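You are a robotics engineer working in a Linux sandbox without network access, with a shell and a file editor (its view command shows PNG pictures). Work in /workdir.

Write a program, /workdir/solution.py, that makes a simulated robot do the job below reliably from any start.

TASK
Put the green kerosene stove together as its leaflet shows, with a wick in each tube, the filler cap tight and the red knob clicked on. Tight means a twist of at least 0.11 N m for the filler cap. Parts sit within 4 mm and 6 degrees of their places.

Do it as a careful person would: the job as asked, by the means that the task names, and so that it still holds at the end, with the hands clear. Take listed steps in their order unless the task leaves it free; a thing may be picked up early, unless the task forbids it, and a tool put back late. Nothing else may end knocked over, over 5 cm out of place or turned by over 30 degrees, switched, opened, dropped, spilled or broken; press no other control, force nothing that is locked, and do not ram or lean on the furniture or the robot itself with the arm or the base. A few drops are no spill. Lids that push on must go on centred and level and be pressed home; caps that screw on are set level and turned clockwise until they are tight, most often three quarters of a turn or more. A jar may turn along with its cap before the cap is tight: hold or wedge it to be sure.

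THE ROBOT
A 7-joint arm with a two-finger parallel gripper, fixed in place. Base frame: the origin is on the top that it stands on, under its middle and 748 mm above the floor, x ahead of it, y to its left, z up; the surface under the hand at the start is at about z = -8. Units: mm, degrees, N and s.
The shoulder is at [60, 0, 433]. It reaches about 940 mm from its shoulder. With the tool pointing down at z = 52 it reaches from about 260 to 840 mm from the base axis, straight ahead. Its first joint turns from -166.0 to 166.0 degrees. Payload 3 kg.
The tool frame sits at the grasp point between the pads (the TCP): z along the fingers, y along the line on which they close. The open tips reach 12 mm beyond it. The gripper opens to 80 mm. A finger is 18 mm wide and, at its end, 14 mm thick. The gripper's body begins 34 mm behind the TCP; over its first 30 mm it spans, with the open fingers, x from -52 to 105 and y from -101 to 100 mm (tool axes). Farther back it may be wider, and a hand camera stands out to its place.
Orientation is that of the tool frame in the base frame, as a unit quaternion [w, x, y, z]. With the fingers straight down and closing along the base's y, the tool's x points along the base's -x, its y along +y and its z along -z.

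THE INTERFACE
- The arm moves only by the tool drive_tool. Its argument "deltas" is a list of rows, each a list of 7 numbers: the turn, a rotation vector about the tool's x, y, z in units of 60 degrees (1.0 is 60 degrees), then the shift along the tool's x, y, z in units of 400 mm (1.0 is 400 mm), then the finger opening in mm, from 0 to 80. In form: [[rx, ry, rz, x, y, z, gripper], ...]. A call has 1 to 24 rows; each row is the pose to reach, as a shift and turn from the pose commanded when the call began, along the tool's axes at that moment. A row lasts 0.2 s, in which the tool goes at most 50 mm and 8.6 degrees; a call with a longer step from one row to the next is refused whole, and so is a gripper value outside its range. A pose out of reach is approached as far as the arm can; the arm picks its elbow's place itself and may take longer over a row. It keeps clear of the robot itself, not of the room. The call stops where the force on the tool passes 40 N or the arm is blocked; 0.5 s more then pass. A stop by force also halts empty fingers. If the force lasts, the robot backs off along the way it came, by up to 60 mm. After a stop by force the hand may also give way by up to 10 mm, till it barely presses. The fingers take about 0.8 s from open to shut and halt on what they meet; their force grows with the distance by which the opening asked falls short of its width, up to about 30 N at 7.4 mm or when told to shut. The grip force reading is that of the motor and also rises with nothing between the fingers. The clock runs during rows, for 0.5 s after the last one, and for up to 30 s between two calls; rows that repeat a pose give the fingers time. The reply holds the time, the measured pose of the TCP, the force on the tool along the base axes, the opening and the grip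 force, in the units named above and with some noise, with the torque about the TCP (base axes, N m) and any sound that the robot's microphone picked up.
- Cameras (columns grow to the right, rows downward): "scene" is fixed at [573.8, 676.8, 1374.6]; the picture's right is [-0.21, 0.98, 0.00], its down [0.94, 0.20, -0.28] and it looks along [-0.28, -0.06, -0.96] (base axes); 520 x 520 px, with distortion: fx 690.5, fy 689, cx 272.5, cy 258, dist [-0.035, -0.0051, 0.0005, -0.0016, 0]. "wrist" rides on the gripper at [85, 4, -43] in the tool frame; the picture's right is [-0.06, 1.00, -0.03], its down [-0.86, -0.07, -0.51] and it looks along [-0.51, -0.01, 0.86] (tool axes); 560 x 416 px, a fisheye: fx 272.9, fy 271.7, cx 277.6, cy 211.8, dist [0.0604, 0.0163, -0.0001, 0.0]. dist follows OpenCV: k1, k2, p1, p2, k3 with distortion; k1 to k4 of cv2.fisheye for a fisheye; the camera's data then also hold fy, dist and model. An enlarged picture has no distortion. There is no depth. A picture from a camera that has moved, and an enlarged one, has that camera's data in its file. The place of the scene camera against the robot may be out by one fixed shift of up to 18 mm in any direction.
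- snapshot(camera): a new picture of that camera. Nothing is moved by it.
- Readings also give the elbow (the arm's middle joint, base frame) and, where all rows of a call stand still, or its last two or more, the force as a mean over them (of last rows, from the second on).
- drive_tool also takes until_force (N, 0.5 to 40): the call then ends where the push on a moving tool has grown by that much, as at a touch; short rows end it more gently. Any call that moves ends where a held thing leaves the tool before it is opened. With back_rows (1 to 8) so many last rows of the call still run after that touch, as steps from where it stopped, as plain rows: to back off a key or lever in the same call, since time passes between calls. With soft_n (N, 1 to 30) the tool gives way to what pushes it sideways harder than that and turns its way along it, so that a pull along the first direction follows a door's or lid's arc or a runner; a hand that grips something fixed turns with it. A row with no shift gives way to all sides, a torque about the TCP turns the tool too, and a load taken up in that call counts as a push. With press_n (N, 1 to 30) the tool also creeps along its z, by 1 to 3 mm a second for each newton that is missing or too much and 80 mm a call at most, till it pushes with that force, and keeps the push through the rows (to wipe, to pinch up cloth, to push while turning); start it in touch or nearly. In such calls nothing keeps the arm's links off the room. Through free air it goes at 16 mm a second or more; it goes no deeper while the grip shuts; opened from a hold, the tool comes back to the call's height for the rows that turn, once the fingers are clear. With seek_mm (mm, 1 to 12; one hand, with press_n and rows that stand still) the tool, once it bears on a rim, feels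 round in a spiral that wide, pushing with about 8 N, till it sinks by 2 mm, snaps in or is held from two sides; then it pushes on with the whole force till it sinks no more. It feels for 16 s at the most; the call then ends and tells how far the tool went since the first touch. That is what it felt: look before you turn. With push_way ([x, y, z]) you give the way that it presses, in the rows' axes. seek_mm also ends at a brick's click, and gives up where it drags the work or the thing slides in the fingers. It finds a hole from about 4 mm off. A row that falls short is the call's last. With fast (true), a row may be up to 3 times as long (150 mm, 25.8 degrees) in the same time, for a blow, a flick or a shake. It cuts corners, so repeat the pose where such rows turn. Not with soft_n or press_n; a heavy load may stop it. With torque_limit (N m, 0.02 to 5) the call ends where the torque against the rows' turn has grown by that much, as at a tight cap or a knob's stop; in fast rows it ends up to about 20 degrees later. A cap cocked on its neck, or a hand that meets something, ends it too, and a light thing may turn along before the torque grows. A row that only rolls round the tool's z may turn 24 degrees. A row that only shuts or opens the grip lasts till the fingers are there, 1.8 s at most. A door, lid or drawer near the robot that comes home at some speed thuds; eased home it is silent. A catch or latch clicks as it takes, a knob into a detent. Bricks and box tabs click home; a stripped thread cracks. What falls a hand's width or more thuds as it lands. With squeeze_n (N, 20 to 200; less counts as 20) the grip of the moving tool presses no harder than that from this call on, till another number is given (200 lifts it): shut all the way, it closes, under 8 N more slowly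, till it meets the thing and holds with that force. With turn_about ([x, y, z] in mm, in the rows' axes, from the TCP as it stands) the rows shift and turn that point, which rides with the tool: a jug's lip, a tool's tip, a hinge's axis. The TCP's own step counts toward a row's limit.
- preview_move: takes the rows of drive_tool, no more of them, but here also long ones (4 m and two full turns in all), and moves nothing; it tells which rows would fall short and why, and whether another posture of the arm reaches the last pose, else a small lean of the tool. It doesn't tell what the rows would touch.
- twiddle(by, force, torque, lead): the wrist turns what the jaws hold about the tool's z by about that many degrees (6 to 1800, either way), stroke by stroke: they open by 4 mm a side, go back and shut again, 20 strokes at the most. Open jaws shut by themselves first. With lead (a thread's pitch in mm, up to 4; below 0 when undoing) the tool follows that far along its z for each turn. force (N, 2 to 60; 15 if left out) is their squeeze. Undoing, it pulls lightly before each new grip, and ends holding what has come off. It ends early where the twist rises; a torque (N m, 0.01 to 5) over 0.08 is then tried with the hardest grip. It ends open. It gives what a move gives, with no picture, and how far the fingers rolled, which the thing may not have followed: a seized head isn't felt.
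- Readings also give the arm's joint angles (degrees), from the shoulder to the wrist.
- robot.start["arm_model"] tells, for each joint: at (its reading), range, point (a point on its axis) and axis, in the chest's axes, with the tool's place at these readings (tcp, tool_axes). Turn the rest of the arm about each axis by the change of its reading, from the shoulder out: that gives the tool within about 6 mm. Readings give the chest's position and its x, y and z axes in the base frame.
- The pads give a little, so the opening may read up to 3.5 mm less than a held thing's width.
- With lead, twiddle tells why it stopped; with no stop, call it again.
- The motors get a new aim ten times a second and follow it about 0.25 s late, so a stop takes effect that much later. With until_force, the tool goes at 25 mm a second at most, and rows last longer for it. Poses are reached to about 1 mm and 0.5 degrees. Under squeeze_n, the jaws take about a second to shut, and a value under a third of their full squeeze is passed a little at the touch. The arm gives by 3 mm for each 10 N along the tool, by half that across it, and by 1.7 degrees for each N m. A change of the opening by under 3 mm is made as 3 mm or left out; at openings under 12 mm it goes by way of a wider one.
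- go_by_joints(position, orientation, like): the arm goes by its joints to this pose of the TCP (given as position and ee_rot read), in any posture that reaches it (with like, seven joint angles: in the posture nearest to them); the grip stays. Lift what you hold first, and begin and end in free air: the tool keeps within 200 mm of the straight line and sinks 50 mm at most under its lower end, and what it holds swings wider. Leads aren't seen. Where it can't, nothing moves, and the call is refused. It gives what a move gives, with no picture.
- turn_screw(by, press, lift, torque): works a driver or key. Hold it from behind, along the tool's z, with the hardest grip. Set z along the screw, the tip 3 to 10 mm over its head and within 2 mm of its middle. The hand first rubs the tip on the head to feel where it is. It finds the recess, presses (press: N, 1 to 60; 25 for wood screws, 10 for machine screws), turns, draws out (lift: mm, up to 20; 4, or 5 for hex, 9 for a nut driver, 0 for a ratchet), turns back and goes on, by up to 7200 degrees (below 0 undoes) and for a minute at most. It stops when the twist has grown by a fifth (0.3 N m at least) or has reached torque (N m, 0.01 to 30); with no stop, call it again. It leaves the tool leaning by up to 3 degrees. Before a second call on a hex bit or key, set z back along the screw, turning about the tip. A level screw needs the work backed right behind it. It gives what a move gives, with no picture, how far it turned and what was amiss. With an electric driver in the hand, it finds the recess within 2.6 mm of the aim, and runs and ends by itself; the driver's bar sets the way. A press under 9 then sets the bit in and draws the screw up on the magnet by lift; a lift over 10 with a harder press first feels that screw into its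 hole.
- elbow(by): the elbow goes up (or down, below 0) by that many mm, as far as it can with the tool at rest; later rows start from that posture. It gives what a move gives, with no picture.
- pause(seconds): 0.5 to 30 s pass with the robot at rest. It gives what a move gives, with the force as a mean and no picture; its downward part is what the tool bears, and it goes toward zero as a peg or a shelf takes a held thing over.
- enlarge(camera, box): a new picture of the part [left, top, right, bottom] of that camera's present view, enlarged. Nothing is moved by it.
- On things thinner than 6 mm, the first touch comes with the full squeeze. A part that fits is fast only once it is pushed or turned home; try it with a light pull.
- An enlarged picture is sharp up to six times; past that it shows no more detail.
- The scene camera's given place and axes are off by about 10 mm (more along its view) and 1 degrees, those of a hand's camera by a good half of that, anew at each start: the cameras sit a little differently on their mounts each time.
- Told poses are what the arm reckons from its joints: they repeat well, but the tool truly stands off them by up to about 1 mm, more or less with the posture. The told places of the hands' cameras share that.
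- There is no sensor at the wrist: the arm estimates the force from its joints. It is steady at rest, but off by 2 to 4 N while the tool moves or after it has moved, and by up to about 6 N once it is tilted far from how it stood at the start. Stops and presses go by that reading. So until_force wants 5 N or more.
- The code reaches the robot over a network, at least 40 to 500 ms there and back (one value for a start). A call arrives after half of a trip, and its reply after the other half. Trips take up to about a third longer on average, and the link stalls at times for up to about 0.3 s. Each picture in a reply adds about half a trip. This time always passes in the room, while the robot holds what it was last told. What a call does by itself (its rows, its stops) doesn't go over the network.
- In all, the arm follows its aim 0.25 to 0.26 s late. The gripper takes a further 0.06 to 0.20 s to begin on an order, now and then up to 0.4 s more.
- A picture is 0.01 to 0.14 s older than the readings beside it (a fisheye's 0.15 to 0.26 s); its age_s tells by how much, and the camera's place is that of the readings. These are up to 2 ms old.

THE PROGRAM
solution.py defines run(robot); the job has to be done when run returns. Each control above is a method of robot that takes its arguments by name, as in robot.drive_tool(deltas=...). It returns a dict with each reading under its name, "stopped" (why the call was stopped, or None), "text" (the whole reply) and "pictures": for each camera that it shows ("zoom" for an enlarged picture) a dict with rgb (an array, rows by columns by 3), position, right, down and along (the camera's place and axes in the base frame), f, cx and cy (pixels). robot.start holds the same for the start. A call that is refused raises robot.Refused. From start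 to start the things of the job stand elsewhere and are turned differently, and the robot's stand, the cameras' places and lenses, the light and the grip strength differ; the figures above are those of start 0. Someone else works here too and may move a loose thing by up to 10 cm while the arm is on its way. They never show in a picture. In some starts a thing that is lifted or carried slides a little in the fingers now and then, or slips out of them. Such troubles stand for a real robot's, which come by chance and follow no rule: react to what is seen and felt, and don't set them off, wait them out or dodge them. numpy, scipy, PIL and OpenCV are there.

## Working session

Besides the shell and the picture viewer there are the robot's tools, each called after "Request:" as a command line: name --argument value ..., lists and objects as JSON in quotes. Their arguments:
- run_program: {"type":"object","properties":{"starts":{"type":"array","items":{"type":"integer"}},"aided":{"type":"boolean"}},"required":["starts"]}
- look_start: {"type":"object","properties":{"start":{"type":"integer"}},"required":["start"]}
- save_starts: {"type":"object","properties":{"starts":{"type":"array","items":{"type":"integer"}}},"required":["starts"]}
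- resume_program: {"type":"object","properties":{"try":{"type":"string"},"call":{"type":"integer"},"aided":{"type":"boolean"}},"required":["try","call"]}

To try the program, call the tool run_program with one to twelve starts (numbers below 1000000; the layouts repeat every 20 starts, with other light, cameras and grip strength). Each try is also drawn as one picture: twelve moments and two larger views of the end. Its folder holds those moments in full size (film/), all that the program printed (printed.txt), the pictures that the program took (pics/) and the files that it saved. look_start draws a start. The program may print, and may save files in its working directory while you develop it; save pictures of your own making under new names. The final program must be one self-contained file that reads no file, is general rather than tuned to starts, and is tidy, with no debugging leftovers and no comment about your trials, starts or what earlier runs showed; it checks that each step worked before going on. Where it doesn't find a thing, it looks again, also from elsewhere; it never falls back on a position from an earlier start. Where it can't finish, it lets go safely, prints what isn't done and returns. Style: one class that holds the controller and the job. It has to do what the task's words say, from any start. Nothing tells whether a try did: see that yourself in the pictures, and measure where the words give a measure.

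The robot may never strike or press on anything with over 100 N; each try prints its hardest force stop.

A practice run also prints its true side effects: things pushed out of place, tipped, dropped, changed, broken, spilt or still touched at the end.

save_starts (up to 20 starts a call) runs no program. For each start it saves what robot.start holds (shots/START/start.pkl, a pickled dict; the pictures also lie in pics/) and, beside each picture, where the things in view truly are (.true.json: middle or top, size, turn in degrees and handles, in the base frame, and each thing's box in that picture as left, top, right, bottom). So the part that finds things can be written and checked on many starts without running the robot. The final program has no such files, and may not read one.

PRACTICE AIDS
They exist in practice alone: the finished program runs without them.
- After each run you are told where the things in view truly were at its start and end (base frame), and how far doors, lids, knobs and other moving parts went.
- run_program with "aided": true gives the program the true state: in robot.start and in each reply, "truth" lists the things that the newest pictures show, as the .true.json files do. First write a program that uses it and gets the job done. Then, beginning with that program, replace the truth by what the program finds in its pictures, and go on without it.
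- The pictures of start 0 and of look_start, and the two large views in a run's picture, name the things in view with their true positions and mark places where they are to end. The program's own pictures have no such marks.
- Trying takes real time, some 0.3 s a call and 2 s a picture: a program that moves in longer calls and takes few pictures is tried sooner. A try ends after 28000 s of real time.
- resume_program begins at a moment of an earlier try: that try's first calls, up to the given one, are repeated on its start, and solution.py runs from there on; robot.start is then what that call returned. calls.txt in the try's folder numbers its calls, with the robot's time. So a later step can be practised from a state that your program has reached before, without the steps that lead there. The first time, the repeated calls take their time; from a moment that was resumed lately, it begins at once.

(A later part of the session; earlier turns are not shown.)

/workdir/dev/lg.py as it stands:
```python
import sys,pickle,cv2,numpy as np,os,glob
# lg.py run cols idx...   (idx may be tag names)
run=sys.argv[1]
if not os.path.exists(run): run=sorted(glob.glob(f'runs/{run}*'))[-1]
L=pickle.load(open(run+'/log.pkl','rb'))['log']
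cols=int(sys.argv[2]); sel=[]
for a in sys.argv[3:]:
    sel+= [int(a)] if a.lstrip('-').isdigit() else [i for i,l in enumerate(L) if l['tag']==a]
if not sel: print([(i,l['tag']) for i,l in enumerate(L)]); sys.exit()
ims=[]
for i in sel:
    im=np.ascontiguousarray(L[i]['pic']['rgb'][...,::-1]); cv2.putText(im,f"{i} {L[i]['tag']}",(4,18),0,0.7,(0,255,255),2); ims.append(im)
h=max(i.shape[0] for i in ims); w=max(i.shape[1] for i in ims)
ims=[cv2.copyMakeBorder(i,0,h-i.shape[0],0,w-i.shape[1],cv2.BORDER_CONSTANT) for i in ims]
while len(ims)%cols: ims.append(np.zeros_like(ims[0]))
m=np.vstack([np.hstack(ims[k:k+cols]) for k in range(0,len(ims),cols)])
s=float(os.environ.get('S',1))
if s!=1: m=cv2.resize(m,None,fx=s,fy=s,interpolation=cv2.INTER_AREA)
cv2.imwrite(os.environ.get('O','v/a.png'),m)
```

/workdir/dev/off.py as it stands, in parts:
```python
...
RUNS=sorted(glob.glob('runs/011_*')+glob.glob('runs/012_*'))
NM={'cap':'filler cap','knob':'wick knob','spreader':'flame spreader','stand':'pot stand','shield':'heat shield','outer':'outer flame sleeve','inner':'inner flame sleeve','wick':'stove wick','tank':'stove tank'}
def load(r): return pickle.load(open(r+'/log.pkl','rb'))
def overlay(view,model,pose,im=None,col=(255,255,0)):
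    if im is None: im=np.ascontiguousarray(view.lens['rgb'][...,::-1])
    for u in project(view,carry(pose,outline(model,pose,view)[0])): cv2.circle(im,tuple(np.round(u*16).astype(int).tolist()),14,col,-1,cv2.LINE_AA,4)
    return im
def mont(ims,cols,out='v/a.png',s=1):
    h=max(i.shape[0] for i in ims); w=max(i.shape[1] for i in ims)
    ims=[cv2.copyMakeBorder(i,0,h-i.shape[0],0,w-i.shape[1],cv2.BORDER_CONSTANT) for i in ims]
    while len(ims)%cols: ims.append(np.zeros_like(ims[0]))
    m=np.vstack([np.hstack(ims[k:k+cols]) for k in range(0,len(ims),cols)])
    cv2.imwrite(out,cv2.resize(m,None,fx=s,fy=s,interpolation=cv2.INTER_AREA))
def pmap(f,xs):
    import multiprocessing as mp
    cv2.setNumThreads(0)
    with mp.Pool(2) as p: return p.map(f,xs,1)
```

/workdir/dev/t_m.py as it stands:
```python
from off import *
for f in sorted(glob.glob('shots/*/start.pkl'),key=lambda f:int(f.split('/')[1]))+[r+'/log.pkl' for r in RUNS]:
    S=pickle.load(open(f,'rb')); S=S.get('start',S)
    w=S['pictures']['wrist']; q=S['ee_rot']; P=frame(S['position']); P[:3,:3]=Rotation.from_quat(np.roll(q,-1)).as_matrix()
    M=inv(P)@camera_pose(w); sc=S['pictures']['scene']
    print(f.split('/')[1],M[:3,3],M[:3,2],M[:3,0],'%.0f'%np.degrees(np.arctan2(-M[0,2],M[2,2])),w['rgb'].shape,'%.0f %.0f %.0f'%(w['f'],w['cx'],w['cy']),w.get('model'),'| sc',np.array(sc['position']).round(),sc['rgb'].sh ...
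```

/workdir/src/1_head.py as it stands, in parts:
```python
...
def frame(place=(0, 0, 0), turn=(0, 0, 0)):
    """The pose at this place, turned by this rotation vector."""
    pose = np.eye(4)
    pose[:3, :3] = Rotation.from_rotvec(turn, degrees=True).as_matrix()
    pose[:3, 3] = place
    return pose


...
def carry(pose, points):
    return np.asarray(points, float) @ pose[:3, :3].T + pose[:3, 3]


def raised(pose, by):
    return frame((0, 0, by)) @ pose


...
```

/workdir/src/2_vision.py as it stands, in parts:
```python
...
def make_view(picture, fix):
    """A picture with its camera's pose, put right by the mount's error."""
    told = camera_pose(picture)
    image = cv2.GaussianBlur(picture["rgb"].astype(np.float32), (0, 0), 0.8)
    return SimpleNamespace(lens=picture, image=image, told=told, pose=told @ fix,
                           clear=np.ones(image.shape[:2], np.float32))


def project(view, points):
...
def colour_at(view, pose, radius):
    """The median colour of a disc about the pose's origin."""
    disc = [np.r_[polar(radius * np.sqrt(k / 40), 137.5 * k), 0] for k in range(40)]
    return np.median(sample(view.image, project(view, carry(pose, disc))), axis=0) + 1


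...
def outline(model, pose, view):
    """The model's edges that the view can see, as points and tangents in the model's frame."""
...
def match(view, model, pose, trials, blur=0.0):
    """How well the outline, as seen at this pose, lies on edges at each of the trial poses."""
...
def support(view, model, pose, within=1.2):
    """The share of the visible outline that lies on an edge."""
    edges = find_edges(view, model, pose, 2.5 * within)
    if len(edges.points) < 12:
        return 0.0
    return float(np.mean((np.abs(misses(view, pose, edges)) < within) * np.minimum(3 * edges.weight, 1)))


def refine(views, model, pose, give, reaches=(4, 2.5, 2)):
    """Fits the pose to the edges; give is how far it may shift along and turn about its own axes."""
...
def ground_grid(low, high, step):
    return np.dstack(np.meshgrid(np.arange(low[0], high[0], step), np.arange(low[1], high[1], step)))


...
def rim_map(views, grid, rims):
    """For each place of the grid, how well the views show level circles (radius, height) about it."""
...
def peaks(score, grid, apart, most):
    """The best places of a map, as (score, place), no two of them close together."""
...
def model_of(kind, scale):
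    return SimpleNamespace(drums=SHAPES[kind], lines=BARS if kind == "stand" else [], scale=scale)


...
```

```bash
cd /workdir && echo $PYTHONPATH; python dev/t_m.py
```

```text
0 [ 84.8    3.69 -44.09] [-0.51 -0.01  0.86] [-0.06  1.   -0.03] 30 (416, 560, 3) 273 278 212 fisheye | sc [ 574.  677. 1375.] (520, 520) 690
1 [ 86.2   -1.17 -45.  ] [-0.52  0.02  0.85] [ 0.04  1.   -0.  ] 31 (416, 560, 3) 282 294 212 fisheye | sc [ 482.  805. 1381.] (520, 520) 591
2 [ 89.59   1.08 -47.22] [-0.52 -0.05  0.86] [-0.02  1.    0.05] 31 (416, 560, 3) 293 276 209 fisheye | sc [  27.  910. 1016.] (520, 520) 468
3 [ 91.6  -3.8 -43.3] [-0.56  0.07  0.82] [-0.02  1.   -0.09] 34 (416, 560, 3) 292 285 206 fisheye | sc [ 840.  380. 1358.] (520, 520) 661
4 [ 86.2  -4.7 -42. ] [-0.56 -0.03  0.83] [-0.02  1.    0.02] 34 (416, 560, 3) 292 279 198 fisheye | sc [ 424.  637. 1076.] (520, 520) 514
5 [ 93.5   1.3 -46.5] [-0.57 -0.03  0.82] [-0.03  1.    0.02] 35 (416, 560, 3) 307 277 208 fisheye | sc [1193.  636.  875.] (520, 520) 690
6 [ 90.5   2.4 -47.3] [-0.49 -0.06  0.87] [-0.05  1.    0.04] 29 (416, 560, 3) 279 280 211 fisheye | sc [ 304.  762. 1078.] (520, 520) 395
7 [ 91.49   5.88 -42.6 ] [-0.53  0.03  0.85] [ 0.03  1.   -0.01] 32 (416, 560, 3) 282 266 209 fisheye | sc [423. 643. 984.] (520, 520) 464
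8 [ 89.51  -1.84 -45.  ] [-0.61  0.04  0.79] [ 0.06  1.   -0.01] 38 (416, 560, 3) 298 284 206 fisheye | sc [ 778.  442. 1055.] (520, 520) 400
9 [ 87.38  -4.27 -46.95] [-0.54 -0.01  0.84] [-0.04  1.   -0.01] 33 (416, 560, 3) 275 292 211 fisheye | sc [ 616.  611. 1050.] (520, 520) 533
10 [ 91.2  -2.2 -45. ] [-0.59  0.04  0.81] [ 0.02  1.   -0.03] 36 (416, 560, 3) 300 266 197 fisheye | sc [ 852. 1054.  620.] (520, 520) 458
11 [ 88.29   3.5  -44.82] [-0.55 -0.06  0.83] [0.   1.   0.08] 34 (416, 560, 3) 297 276 208 fisheye | sc [ 576.  711. 1075.] (520, 520) 532
12 [ 89.62   4.5  -42.48] [-0.61  0.01  0.79] [ 0.    1.   -0.02] 38 (416, 560, 3) 306 272 201 fisheye | sc [ 719.  530. 1063.] (520, 520) 393
13 [ 88.79  -4.31 -45.53] [-0.59 -0.05  0.81] [0.02 1.   0.08] 36 (416, 560, 3) 283 282 206 fisheye | sc [ 648.  572. 1085.] (520, 520) 480
14 [ 87.2  -3.6 -47.8] [-0.53 -0.03  0.85] [0.07 0.99 0.07] 32 (416, 560, 3) 298 273 211 fisheye | sc [ 592. -795.  741.] (520, 520) 429
15 [ 84.6   -5.01 -44.01] [-0.61 -0.02  0.79] [0.04 1.   0.06] 38 (416, 560, 3) 300 291 207 fisheye | sc [ 575.  703. 1327.] (520, 520) 650
16 [ 84.4   -1.13 -46.8 ] [-0.59  0.05  0.8 ] [ 0.02  1.   -0.05] 37 (416, 560, 3) 279 283 208 fisheye | sc [866. 851. 701.] (520, 520) 453
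17 [ 91.8    2.32 -44.9 ] [-0.58 -0.03  0.81] [-0.02  1.    0.03] 36 (416, 560, 3) 284 283 200 fisheye | sc [821. 578. 999.] (520, 520) 403
18 [ 83.4   -4.61 -42.51] [-0.56  0.05  0.82] [-0.05  0.99 -0.1 ] 34 (416, 560, 3) 300 269 203 fisheye | sc [ 457.  820. 1035.] (520, 520) 415
19 [ 85.41  -5.62 -47.29] [-0.55  0.06  0.83] [ 0.05  1.   -0.03] 33 (416, 560, 3) 303 292 199 fisheye | sc [ 412.  750. 1040.] (520, 520) 485
20 [ 85.4   -2.27 -45.6 ] [-0.5  -0.04  0.87] [-0.02  1.    0.04] 30 (416, 560, 3) 268 272 216 fisheye | sc [  34. 1110.  903.] (520, 520) 455
21 [ 87.   -3.5 -47.9] [-0.54 -0.02  0.84] [-0.    1.    0.02] 32 (416, 560, 3) 304 289 214 fisheye | sc [748. 557. 919.] (520, 520) 484
22 [ 88.11  -2.15 -46.6 ] [-0.6   0.02  0.8 ] [0.09 0.99 0.04] 37 (416, 560, 3) 285 294 208 fisheye | sc [ 430.  569. 1030.] (520, 520) 411
23 [ 93.4  -2.1 -46.3] [-0.51  0.04  0.86] [-0.01  1.   -0.05] 31 (416, 560, 3) 296 264 206 fisheye | sc [ 739.  220. 1014.] (520, 520) 474
24 [ 91.6    1.28 -47.8 ] [-0.61  0.06  0.79] [-0.02  1.   -0.09] 38 (416, 560, 3) 294 266 196 fisheye | sc [ -42. 1489.  947.] (520, 520) 634
25 [ 92.7  -3.4 -45.5] [-0.53  0.01  0.85] [0.04 1.   0.01] 32 (416, 560, 3) 287 273 218 fisheye | sc [ 453.  679. 1016.] (520, 520) 511
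26 [ 82.59   3.02 -42.63] [-0.55 -0.01  0.83] [0.03 1.   0.03] 33 (416, 560, 3) 300 287 211 fisheye | sc [ 393.  900. 1396.] (520, 520) 580
27 [ 86.9    5.37 -46.57] [-0.56  0.05  0.83] [ 0.01  1.   -0.05] 34 (416, 560, 3) 275 270 198 fisheye | sc [455. 693. 969.] (520, 520) 513
28 [ 89.4   1.9 -43.2] [-0.49 -0.05  0.87] [0.01 1.   0.07] 30 (416, 560, 3) 301 265 210 fisheye | sc [ 734.  490. 1066.] (520, 520) 410
29 [ 84.8  -1.3 -44.7] [-0.57  0.02  0.82] [-0.06  1.   -0.06] 34 (416, 560, 3) 290 288 210 fisheye | sc [920. 573. 875.] (520, 520) 519
30 [ 88.69  -5.28 -45.4 ] [-0.57 -0.03  0.82] [-0.07  1.   -0.01] 34 (416, 560, 3) 279 288 212 fisheye | sc [ 835.  220. 1407.] (520, 520) 677
31 [ 84.7   3.8 -41.8] [-0.58 -0.03  0.82] [0.01 1.   0.05] 35 (416, 560, 3) 293 276 208 fisheye | sc [ 190.  929. 1041.] (520, 520) 530
32 [ 83.3  -3.5 -41.5] [-0.63  0.06  0.78] [ 0.09  1.   -0.01] 39 (416, 560, 3) 279 285 214 fisheye | sc [809. -90. 927.] (520, 520) 487
33 [ 83.3   3.3 -42.5] [-0.61 -0.07  0.79] [-0.11  0.99 -0.  ] 38 (416, 560, 3) 280 263 214 fisheye | sc [ 762.  706. 1059.] (520, 520) 493
34 [ 83.99  -6.   -42.83] [-0.63 -0.02  0.78] [0.05 1.   0.07] 39 (416, 560, 3) 294 282 197 fisheye | sc [1353.  416.  959.] (520, 520) 662
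35 [ 89.21   5.02 -42.7 ] [-0.5   0.01  0.87] [0.08 1.   0.03] 30 (416, 560, 3) 294 280 216 fisheye | sc [226. 914. 983.] (520, 520) 502
36 [ 87.39   3.77 -47.3 ] [-0.58  0.05  0.81] [-0.    1.   -0.06] 36 (416, 560, 3) 294 284 214 fisheye | sc [737. 348. 999.] (520, 520) 424
37 [ 84.    4.7 -42.1] [-0.56 -0.07  0.83] [-0.07  1.    0.04] 34 (416, 560, 3) 295 277 202 fisheye | sc [ 894.  274. 1001.] (520, 520) 464
38 [ 92.5   1.7 -45. ] [-0.57  0.07  0.82] [-0.    1.   -0.09] 35 (416, 560, 3) 298 291 201 fisheye | sc [ 346.  855. 1033.] (520, 520) 430
39 [ 83.39   1.76 -43.51] [-0.55  0.06  0.84] [-0.01  1.   -0.08] 33 (416, 560, 3) 284 275 205 fisheye | sc [ 491.  653. 1040.] (520, 520) 491
011_start20 [ 85.4   -2.27 -45.6 ] [-0.5  -0.04  0.87] [-0.02  1.    0.04] 30 (416, 560, 3) 268 272 216 fisheye | sc [  34. 1110.  903.] (520, 520) 455
011_start21 [ 87.   -3.5 -47.9] [-0.54 -0.02  0.84] [-0.    1.    0.02] 32 (416, 560, 3) 304 289 214 fisheye | sc [748. 557. 919.] (520, 520) 484
011_start22 [ 88.11  -2.15 -46.6 ] [-0.6   0.02  0.8 ] [0.09 0.99 0.04] 37 (416, 560, 3) 285 294 208 fisheye | sc [ 430.  569. 1030.] (520, 520) 411
011_start23 [ 93.4  -2.1 -46.3] [-0.51  0.04  0.86] [-0.01  1.   -0.05] 31 (416, 560, 3) 296 264 206 fisheye | sc [ 739.  220. 1014.] (520, 520) 474
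011_start24 [ 91.6    1.28 -47.8 ] [-0.61  0.06  0.79] [-0.02  1.   -0.09] 38 (416, 560, 3) 294 266 196 fisheye | sc [ -42. 1489.  947.] (520, 520) 634
011_start25 [ 92.7  -3.4 -45.5] [-0.53  0.01  0.85] [0.04 1.   0.01] 32 (416, 560, 3) 287 273 218 fisheye | sc [ 453.  679. 1016.] (520, 520) 511
011_start26 [ 82.59   3.02 -42.63] [-0.55 -0.01  0.83] [0.03 1.   0.03] 33 (416, 560, 3) 300 287 211 fisheye | sc [ 393.  900. 1396.] (520, 520) 580
011_start27 [ 86.9    5.37 -46.57] [-0.56  0.05  0.83] [ 0.01  1.   -0.05] 34 (416, 560, 3) 275 270 198 fisheye | sc [455. 693. 969.] (520, 520) 513
011_start28 [ 89.4   1.9 -43.2] [-0.49 -0.05  0.87] [0.01 1.   0.07] 30 (416, 560, 3) 301 265 210 fisheye | sc [ 734.  490. 1066.] (520, 520) 410
011_start29 [ 84.8  -1.3 -44.7] [-0.57  0.02  0.82] [-0.06  1.   -0.06] 34 (416, 560, 3) 290 288 210 fisheye | sc [920. 573. 875.] (520, 520) 519
012_start12 [ 89.62   4.5  -42.48] [-0.61  0.01  0.79] [ 0.    1.   -0.02] 38 (416, 560, 3) 306 272 201 fisheye | sc [ 719.  530. 1063.] (520, 520) 393
012_start30 [ 88.69  -5.28 -45.4 ] [-0.57 -0.03  0.82] [-0.07  1.   -0.01] 34 (416, 560, 3) 279 288 212 fisheye | sc [ 835.  220. 1407.] (520, 520) 677
012_start31 [ 84.7   3.8 -41.8] [-0.58 -0.03  0.82] [0.01 1.   0.05] 35 (416, 560, 3) 293 276 208 fisheye | sc [ 190.  929. 1041.] (520, 520) 530
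012_start32 [ 83.3  -3.5 -41.5] [-0.63  0.06  0.78] [ 0.09  1.   -0.01] 39 (416, 560, 3) 279 285 214 fisheye | sc [809. -90. 927.] (520, 520) 487
012_start33 [ 83.3   3.3 -42.5] [-0.61 -0.07  0.79] [-0.11  0.99 -0.  ] 38 (416, 560, 3) 280 263 214 fisheye | sc [ 762.  706. 1059.] (520, 520) 493
012_start34 [ 83.99  -6.   -42.83] [-0.63 -0.02  0.78] [0.05 1.   0.07] 39 (416, 560, 3) 294 282 197 fisheye | sc [1353.  416.  959.] (520, 520) 662
012_start35 [ 89.21   5.02 -42.7 ] [-0.5   0.01  0.87] [0.08 1.   0.03] 30 (416, 560, 3) 294 280 216 fisheye | sc [226. 914. 983.] (520, 520) 502
012_start36 [ 87.39   3.77 -47.3 ] [-0.58  0.05  0.81] [-0.    1.   -0.06] 36 (416, 560, 3) 294 284 214 fisheye | sc [737. 348. 999.] (520, 520) 424
012_start37 [ 84.    4.7 -42.1] [-0.56 -0.07  0.83] [-0.07  1.    0.04] 34 (416, 560, 3) 295 277 202 fisheye | sc [ 894.  274. 1001.] (520, 520) 464
012_start38 [ 92.5   1.7 -45. ] [-0.57  0.07  0.82] [-0.    1.   -0.09] 35 (416, 560, 3) 298 291 201 fisheye | sc [ 346.  855. 1033.] (520, 520) 430
012_start39 [ 83.39   1.76 -43.51] [-0.55  0.06  0.84] [-0.01  1.   -0.08] 33 (416, 560, 3) 284 275 205 fisheye | sc [ 491.  653. 1040.] (520, 520) 491
012_start5 [ 93.5   1.3 -46.5] [-0.57 -0.03  0.82] [-0.03  1.    0.02] 35 (416, 560, 3) 307 277 208 fisheye | sc [1193.  636.  875.] (520, 520) 690
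```

```bash
cd /workdir && cat > dev/t_find.py <<'E'
from off import *
CAL=pickle.load(open('dev/cal.pkl','rb'))
RIMS={'cap':[(14.4,14)],'knob':[(13.2,14)],'spreader':[(28.6,10)],'inner':[(23,84.8)],'outer':[(48.3,100)],'shield':[(64.3,114.6)],'stand':[(96.55,127),(75.6,127)],'wick':[(5.3,58.5)]}
def one(r):
    t0=time.time(); D=load(r); fix,tank,s=CAL[r]
    V=[make_view(l['pic'],fix) for l in D['log'] if l['tag']=='sv']
    for v in V:
        v.clear[:]=0; cv2.rectangle(v.clear,(int(v.lens['cx']-150),2),(int(v.lens['cx']+150),290),1,-1)
    c=tank[:2,3]; grid=ground_grid(c-600,c+600,2.0); out=r[9:]
    for k,rims in RIMS.items():
        m=rim_map(V,grid,[(a*s,tank[2,3]+b*s) for a,b in rims])
        P=peaks(m,grid,20,12 if k!='wick' else 40); T=np.array([t['centre'][:2] for t in D['T'][NM[k]]])
        d=[np.linalg.norm(T-p,axis=1).min() for _,p in P]
        hit=[i for i,x in enumerate(d) if x<8]; mis=[i for i,x in enumerate(d) if x>=8]
        out+=' | %s %s %.2f/%.2f'%(k[:3],hit[-1] if hit else '-',P[hit[-1]][0] if hit else 0,P[mis[0]][0])
    print(out,'%.0f'%(time.time()-t0),flush=True)
pmap(one,RUNS)
E
python dev/t_find.py
```

```text
start21 | cap 2 0.75/0.91 | kno 1 0.82/0.90 | spr 0 0.92/0.67 | inn - 0.00/0.70 | out 0 0.78/0.60 | shi 0 0.89/0.55 | sta 0 0.80/0.42 | wic 5 0.68/0.58 6
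start20 | cap 3 0.79/0.93 | kno 3 0.80/0.92 | spr 0 0.94/0.83 | inn 0 0.78/0.67 | out - 0.00/0.62 | shi 0 0.77/0.45 | sta 0 0.80/0.39 | wic 4 0.74/0.64 7
start22 | cap 1 0.85/0.93 | kno 3 0.70/0.92 | spr 0 0.94/0.82 | inn 0 0.74/0.60 | out 0 0.69/0.59 | shi 0 0.76/0.59 | sta 0 0.78/0.40 | wic 5 0.69/0.63 6
start23 | cap 1 0.62/0.67 | kno 0 0.68/0.62 | spr 0 0.93/0.76 | inn - 0.00/0.52 | out 0 0.61/0.60 | shi 0 0.76/0.45 | sta 0 0.78/0.41 | wic 14 0.45/0.50 6
start24 | cap 0 0.86/0.74 | kno 2 0.74/0.93 | spr 0 0.96/0.82 | inn 1 0.78/0.85 | out 0 0.83/0.76 | shi 0 0.88/0.46 | sta 0 0.84/0.44 | wic 5 0.78/0.61 6
start25 | cap 1 0.80/0.81 | kno 1 0.77/0.83 | spr 0 0.94/0.88 | inn - 0.00/0.68 | out 0 0.82/0.63 | shi 0 0.84/0.46 | sta 0 0.82/0.40 | wic 5 0.64/0.62 6
start26 | cap 0 0.85/0.77 | kno 1 0.79/0.89 | spr 0 0.94/0.86 | inn 3 0.47/0.84 | out 0 0.79/0.65 | shi 0 0.79/0.46 | sta 0 0.81/0.38 | wic 5 0.70/0.61 6
start27 | cap 1 0.89/0.91 | kno 3 0.70/0.93 | spr 0 0.95/0.86 | inn 0 0.76/0.72 | out 0 0.78/0.62 | shi 0 0.77/0.49 | sta 0 0.79/0.40 | wic 5 0.71/0.61 7
start28 | cap 1 0.76/0.80 | kno 0 0.80/0.77 | spr 0 0.95/0.87 | inn - 0.00/0.59 | out 0 0.70/0.61 | shi 0 0.76/0.43 | sta 0 0.79/0.36 | wic 5 0.63/0.59 6
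start29 | cap 2 0.76/0.78 | kno 2 0.72/0.80 | spr 0 0.89/0.86 | inn 1 0.75/0.85 | out 0 0.84/0.60 | shi 0 0.84/0.44 | sta 0 0.83/0.42 | wic 5 0.65/0.56 6
start12 | cap 3 0.59/0.71 | kno 0 0.79/0.62 | spr 0 0.91/0.60 | inn 0 0.82/0.67 | out 0 0.73/0.55 | shi 0 0.83/0.66 | sta 0 0.88/0.44 | wic 5 0.70/0.56 6
start30 | cap 0 0.85/0.77 | kno 1 0.73/0.89 | spr 0 0.95/0.69 | inn 0 0.84/0.81 | out 0 0.86/0.66 | shi 0 0.86/0.45 | sta 0 0.82/0.42 | wic 5 0.61/0.60 6
start31 | cap 1 0.87/0.87 | kno 3 0.74/0.90 | spr 0 0.92/0.79 | inn 1 0.77/0.78 | out 0 0.71/0.67 | shi 0 0.79/0.43 | sta 0 0.80/0.39 | wic 5 0.60/0.58 6
start32 | cap 0 0.84/0.70 | kno 2 0.73/0.87 | spr 0 0.96/0.75 | inn 0 0.77/0.59 | out 0 0.76/0.65 | shi 0 0.86/0.46 | sta 0 0.80/0.40 | wic 5 0.78/0.56 6
start33 | cap 1 0.69/0.74 | kno 1 0.70/0.71 | spr 0 0.90/0.72 | inn 0 0.80/0.76 | out 0 0.82/0.58 | shi 0 0.87/0.44 | sta 0 0.80/0.40 | wic 5 0.69/0.63 6
start34 | cap - 0.00/0.92 | kno 1 0.73/0.92 | spr 0 0.94/0.85 | inn 0 0.74/0.64 | out 0 0.71/0.57 | shi 0 0.77/0.64 | sta 0 0.83/0.42 | wic 5 0.67/0.66 5
start35 | cap 2 0.80/0.92 | kno 2 0.74/0.93 | spr 0 0.95/0.83 | inn - 0.00/0.66 | out 0 0.78/0.65 | shi 0 0.82/0.46 | sta 0 0.85/0.41 | wic 7 0.57/0.64 6
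start36 | cap 0 0.90/0.73 | kno 2 0.69/0.92 | spr 0 0.94/0.86 | inn - 0.00/0.82 | out 0 0.71/0.57 | shi 0 0.82/0.57 | sta 0 0.86/0.44 | wic 5 0.70/0.56 6
start37 | cap 0 0.88/0.73 | kno 1 0.71/0.92 | spr 0 0.95/0.88 | inn 0 0.75/0.67 | out 0 0.70/0.63 | shi 0 0.74/0.42 | sta 0 0.82/0.40 | wic 5 0.73/0.59 6
start38 | cap 0 0.78/0.76 | kno 2 0.71/0.79 | spr 0 0.95/0.92 | inn 1 0.72/0.84 | out 0 0.73/0.61 | shi 0 0.73/0.43 | sta 0 0.78/0.36 | wic 10 0.53/0.73 5
start39 | cap 2 0.82/0.90 | kno 3 0.76/0.88 | spr 0 0.94/0.87 | inn 1 0.76/0.84 | out 0 0.82/0.68 | shi 0 0.85/0.48 | sta 0 0.84/0.43 | wic 5 0.63/0.60 6
start5 | cap 0 0.78/0.75 | kno 1 0.69/0.81 | spr 0 0.94/0.82 | inn 0 0.89/0.77 | out 0 0.75/0.61 | shi 0 0.79/0.49 | sta 0 0.85/0.45 | wic 19 0.46/0.58 5
```

```bash
cd /workdir && cat > dev/t_mv.py <<'E'
from off import *
for r in RUNS:
    D=load(r); last={}
    for i,l in enumerate(D['log']):
        for t in l['truth'] or []:
            n=t['name']
            if n=='stove wick': continue
            if n in last and np.linalg.norm(np.subtract(t['centre'],last[n][1]))>3: print(r[9:],n,last[n],i,l['tag'],t['centre'],t['tilt'],'hand',l['p'], 'prev',D['log'][i-1]['p'])
            last[n]=(i,t['centre'])
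E
python dev/t_mv.py
```

```text
(no output)
```

```bash
cd /workdir && cat > dev/t_x.py <<'E'
from off import *
CAL=pickle.load(open('dev/cal.pkl','rb'))
ims=[]
for st,k in [(21,'inner'),(20,'outer'),(23,'inner'),(25,'inner'),(34,'cap'),(36,'inner')]:
    r=[x for x in RUNS if x.endswith('start%d'%st)][0]; D=load(r); fix,tank,s=CAL[r]
    t=D['T'][NM[k]][0]; X=np.array(t['centre']); print(st,k,t,tank[:3,3],s, np.linalg.norm(X[:2]-[60,0]))
    V=[make_view(l['pic'],fix) for l in D['log'] if l['tag']=='sv']
    v=min(V,key=lambda v:np.linalg.norm(v.pose[:3,3]-X))
    ims.append(overlay(v,model_of(k,s),frame(np.r_[X[:2],tank[2,3]])) if len(outline(model_of(k,s),frame(np.r_[X[:2],tank[2,3]]),v)[0]) else v.lens['rgb'][...,::-1].copy())
mont(ims,3)
E
python dev/t_x.py
```

```text
21 inner {'name': 'inner flame sleeve', 'centre': [-26.0, 807.0, 41.0], 'size': [47.0, 47.0, 86.0], 'yaw': -126.0, 'tilt': 0, 'foot_top_z': [-2.0, 84.0]} [161.32 479.27  -1.42] 1.0155938174249224 811.569467143756
20 outer {'name': 'outer flame sleeve', 'centre': [-94.0, 791.0, 42.0], 'size': [97.0, 95.0, 101.0], 'yaw': 103.0, 'tilt': 0, 'foot_top_z': [-8.0, 93.0]} [168.08 498.15  -7.43] 1.0067955749136874 805.8517233337657
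23 inner {'name': 'inner flame sleeve', 'centre': [536.0, 693.0, 33.0], 'size': [46.0, 46.0, 84.0], 'yaw': -18.0, 'tilt': 0, 'foot_top_z': [-9.0, 75.0]} [423.23 318.42  -8.62] 0.9886621881156369 840.728850462502
25 inner {'name': 'inner flame sleeve', 'centre': [-20.0, 780.0, 36.0], 'size': [44.0, 44.0, 81.0], 'yaw': -157.0, 'tilt': 0, 'foot_top_z': [-5.0, 76.0]} [ 91.68 467.74  -5.22] 0.9535387899618933 784.0918313565063
34 cap {'name': 'filler cap', 'centre': [291.0, -83.0, 8.0], 'size': [31.0, 31.0, 17.0], 'yaw': 53.0, 'tilt': 0, 'foot_top_z': [0.0, 16.0]} [ 453.25 -122.68   -0.3 ] 1.0412404161074855 245.45875417267155
36 inner {'name': 'inner flame sleeve', 'centre': [650.0, 586.0, 35.0], 'size': [48.0, 48.0, 87.0], 'yaw': 142.0, 'tilt': 0, 'foot_top_z': [-8.0, 78.0]} [433.13 218.9   -8.02] 1.0205425454373622 831.5623849116794
```

View /workdir/v/a.png

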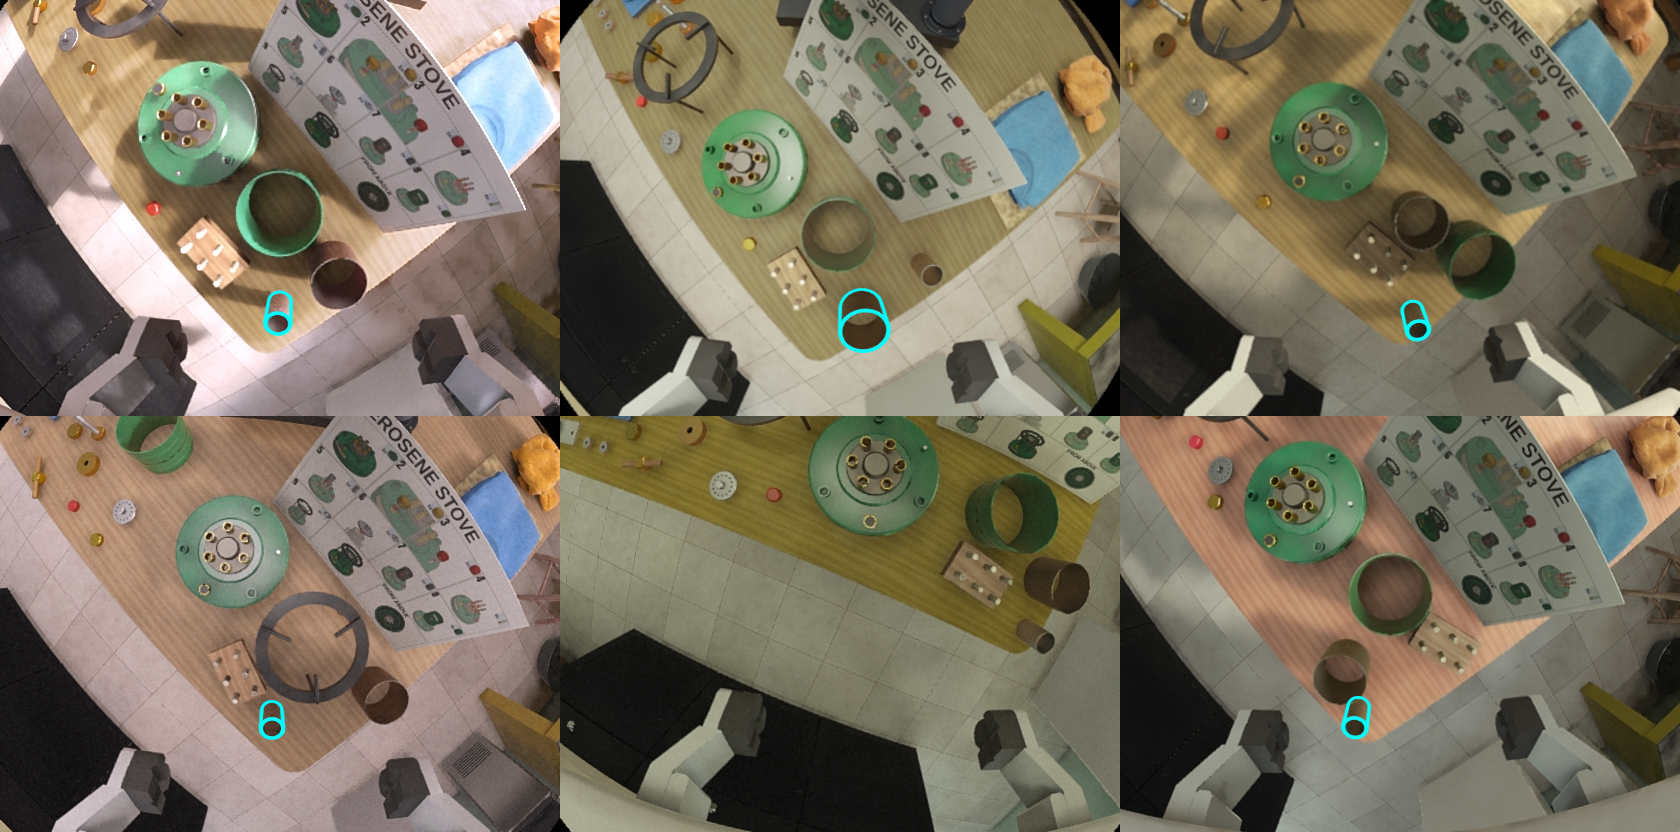

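```bash
cd /workdir && cat > dev/t_x.py <<'E'
from off import *
CAL=pickle.load(open('dev/cal.pkl','rb'))
ims=[]
for k in sys.argv[1:]:
  for r in RUNS:
    D=load(r); fix,tank,s=CAL[r]
    t=D['T'][NM[k]][0]; X=np.array(t['centre'])
    v=[make_view(l['pic'],fix) for l in D['log'] if l['tag']==NM[k]][0]
    m=model_of(k,s); p=frame(np.r_[X[:2],tank[2,3]])
    tr=[p@frame((x,y,0)) for x in np.arange(-3,3.1,.25) for y in np.arange(-3,3.1,.25)]
    sc=match(v,m,p,tr); p=refine([v],m,tr[sc.argmax()],(1,1,.5,0,0,0))
    u=project(v,carry(p,[0,0,8])).astype(int); h=100
    im=np.ascontiguousarray(v.lens['rgb'][u[1]-h:u[1]+h,u[0]-h:u[0]+h,::-1])
    c=colour_at(v,raised(p,16*s),9)
    cv2.putText(im,'%s %.2f %.2f'%(r[14:],sc.max(),support(v,m,p,2)),(2,14),0,.5,(255,255,0),1);cv2.putText(im,'%d %d %d'%tuple(c),(2,194),0,.5,(255,255,0),1)
    ims.append(im)
mont(ims,9)
E
python dev/t_x.py cap knob
```

```text
(no output)
```

View /workdir/v/a.png

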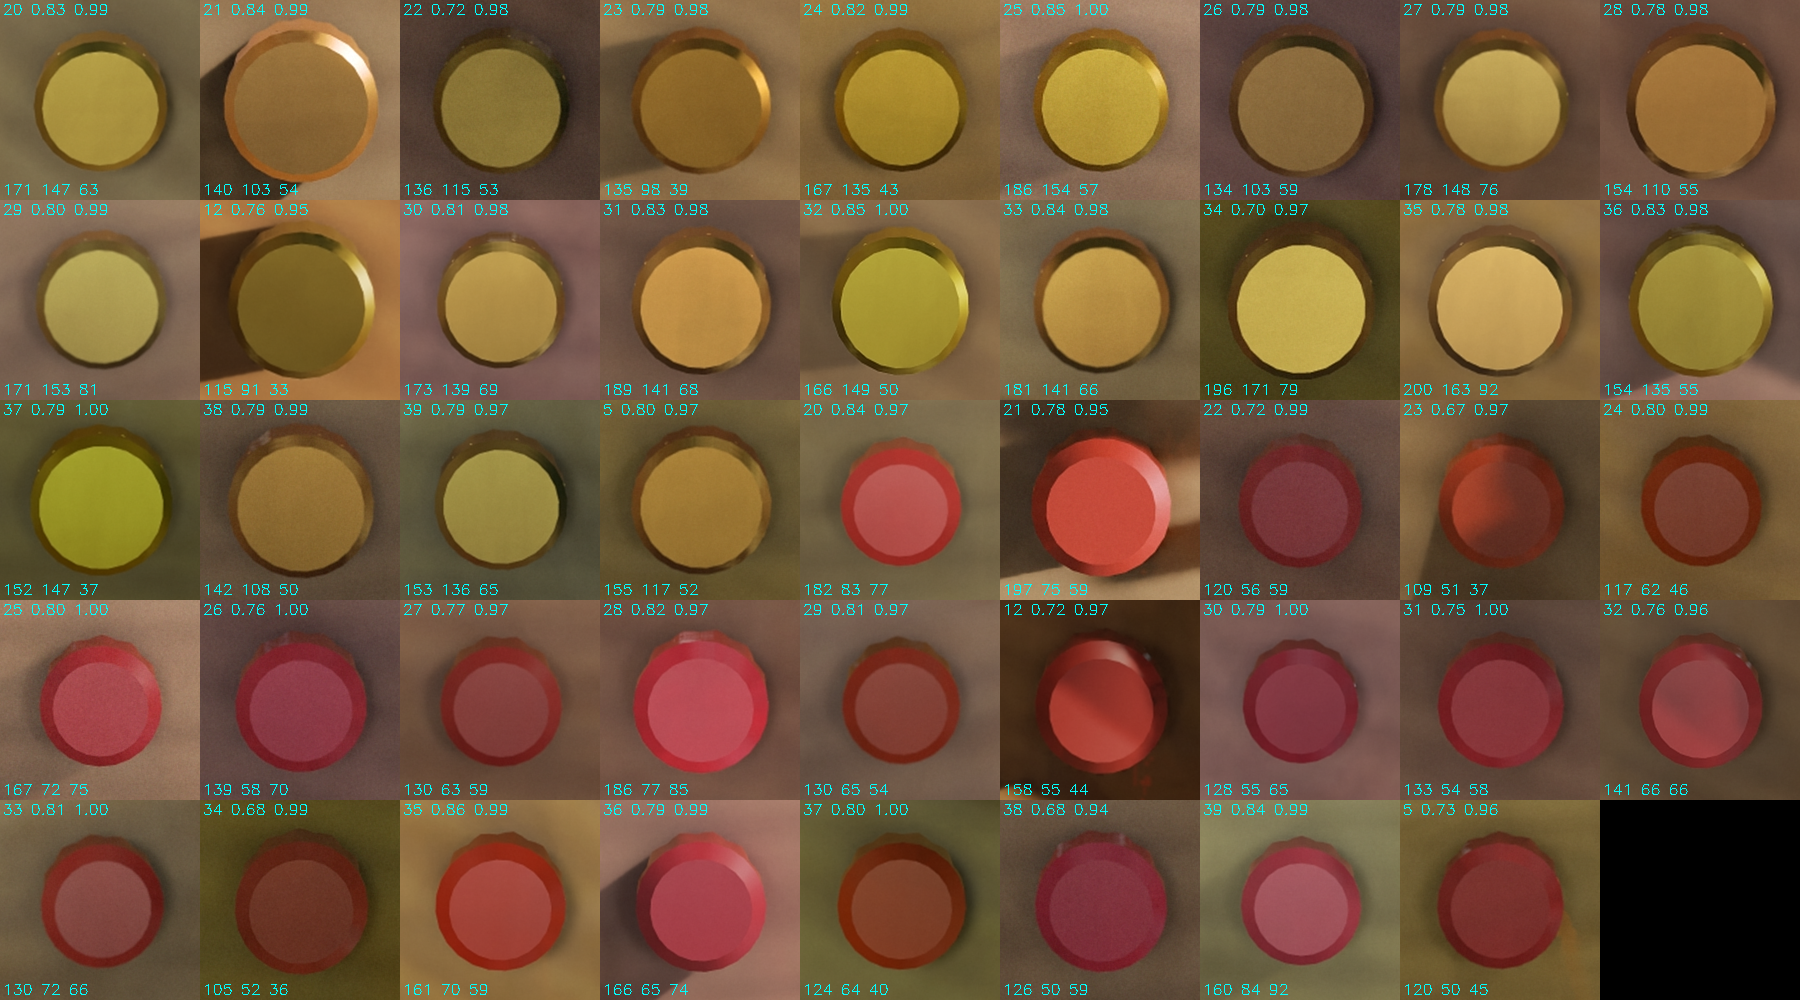

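```bash
cd /workdir && cat > dev/t_x.py <<'E'
from off import *
CAL=pickle.load(open('dev/cal.pkl','rb'))
ims=[]
for r in RUNS[1:4]:
    k='stand'
    D=load(r); fix,tank,s=CAL[r]
    t=D['T'][NM[k]][0]; X=np.array(t['centre'])
    v=[make_view(l['pic'],fix) for l in D['log'] if l['tag']==NM[k]][0]
    m=model_of(k,s); p=frame(np.r_[X[:2],tank[2,3]],(0,0,t['yaw']))
    p=refine([v],m,p,(1,1,.5,0,0,1))
    ims.append(overlay(v,m,p))
for r in RUNS[1:4]:
    k='wick'
    D=load(r); fix,tank,s=CAL[r]
    v=[make_view(l['pic'],fix) for l in D['log'] if l['tag']==NM[k]][0]; im=None
    H=D['T']['wick holder'][0]; h=frame(H['centre'],(0,0,H['yaw'])); o=[]
    for t in D['T'][NM[k]]:
        X=np.array(t['centre'])
        m=model_of(k,s); p=frame(np.r_[X[:2],tank[2,3]+HOLDER_FLOOR*s])
        p=refine([v],m,p,(1,1,.5,0,0,0)); o.append(carry(inv(h),p[:3,3])[:2]/s)
        if len(o)<4: im=overlay(v,m,p,im)
    print(np.array(o).ravel())
    ims.append(im)
mont(ims,3)
E
python dev/t_x.py
```

```text
[-41.5  -21.86 -41.6   20.06   0.47 -21.65   0.44  20.18  42.36 -21.58  42.28  20.37]
[-42.56 -20.72 -42.41  21.05  -0.64 -20.82  -0.52  20.99  41.25 -20.97  41.29  20.91]
[-41.1  -22.02 -41.1   19.79   0.81 -22.07   0.81  19.79  42.71 -22.1   42.71  19.7 ]
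```

View /workdir/v/a.png

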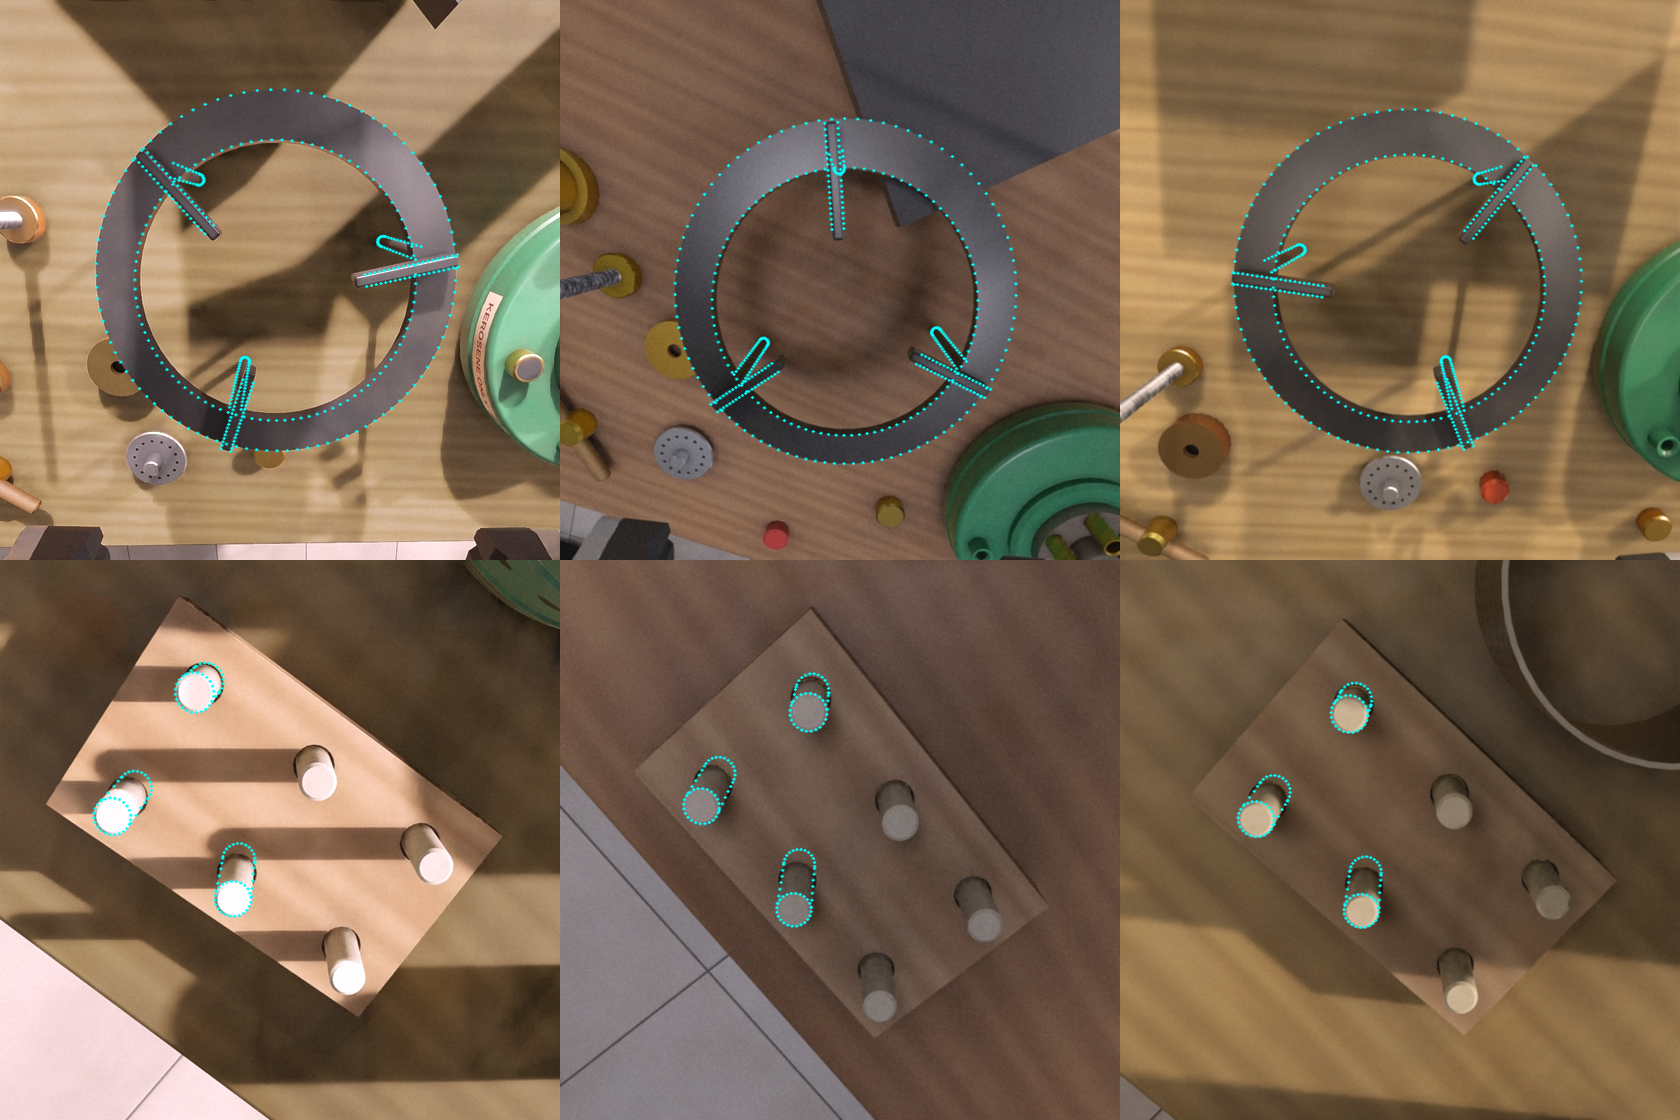

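```bash
cd /workdir && python dev/lg.py 009 1; python dev/lg.py 004 1 | cut -c1-400;  python dev/lg.py 008 1 | cut -c1-400
```

```text
[(0, 'wick grip'), (1, 'wick lift'), (2, 'wickin'), (3, 'wick over'), (4, 'wick on'), (5, 'wickin'), (6, 'wick over'), (7, 'wick on'), (8, 'wickin'), (9, 'wick over'), (10, 'wick on'), (11, 'wickin'), (12, 'wick over'), (13, 'wick on'), (14, 'wickin'), (15, 'wick over'), (16, 'wick on'), (17, 'wickin'), (18, 'wick over'), (19, 'wick on'), (20, 'tank'), (21, 'inner grip'), (22, 'inner lift'), (23, 'inner over'), (24, 'inner on'), (25, 'spreader grip'), (26, 'spreader lift'), (27, 'spreader over'), (28, 'spreader on'), (29, 'outer grip'), (30, 'outer lift'), (31, 'outer over'), (32, 'outer on'), (33, ''), (34, 'shield grip'), (35, 'shield lift'), (36, 'shield over'), (37, 'shield on'), (38, ''), (39, 'stand grip'), (40, 'stand lift'), (41, 'stand lift'), (42, 'stand over'), (43, 'stand on'), (44, ''), (45, 'end')]
[(0, 'shut'), (1, 'shut'), (2, 'g20'), (3, 'hand'), (4, 'cap grip'), (5, 'cap lift'), (6, 'capin'), (7, 'overneck'), (8, 'overneck'), (9, 'onneck'), (10, 'turn'), (11, 'turn'), (12, 'turn'), (13, 'turn'), (14, 'turn'), (15, 'turn'), (16, 'turn')]
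[(0, 'c'), (1, 'c'), (2, 'c'), (3, 'c'), (4, 'c'), (5, 'c'), (6, 'c'), (7, 'tank'), (8, 'knob grip'), (9, 'knob lift'), (10, 'knobin'), (11, 'over'), (12, 'knobon'), (13, 'knobon'), (14, 'knobon'), (15, 'knobon'), (16, 'knobon')]
```

```bash
cd /workdir && S=0.8 python dev/lg.py 009 4 0 2 3 18 21 25 29 31 34 36 39 41
```

```text
(no output)
```

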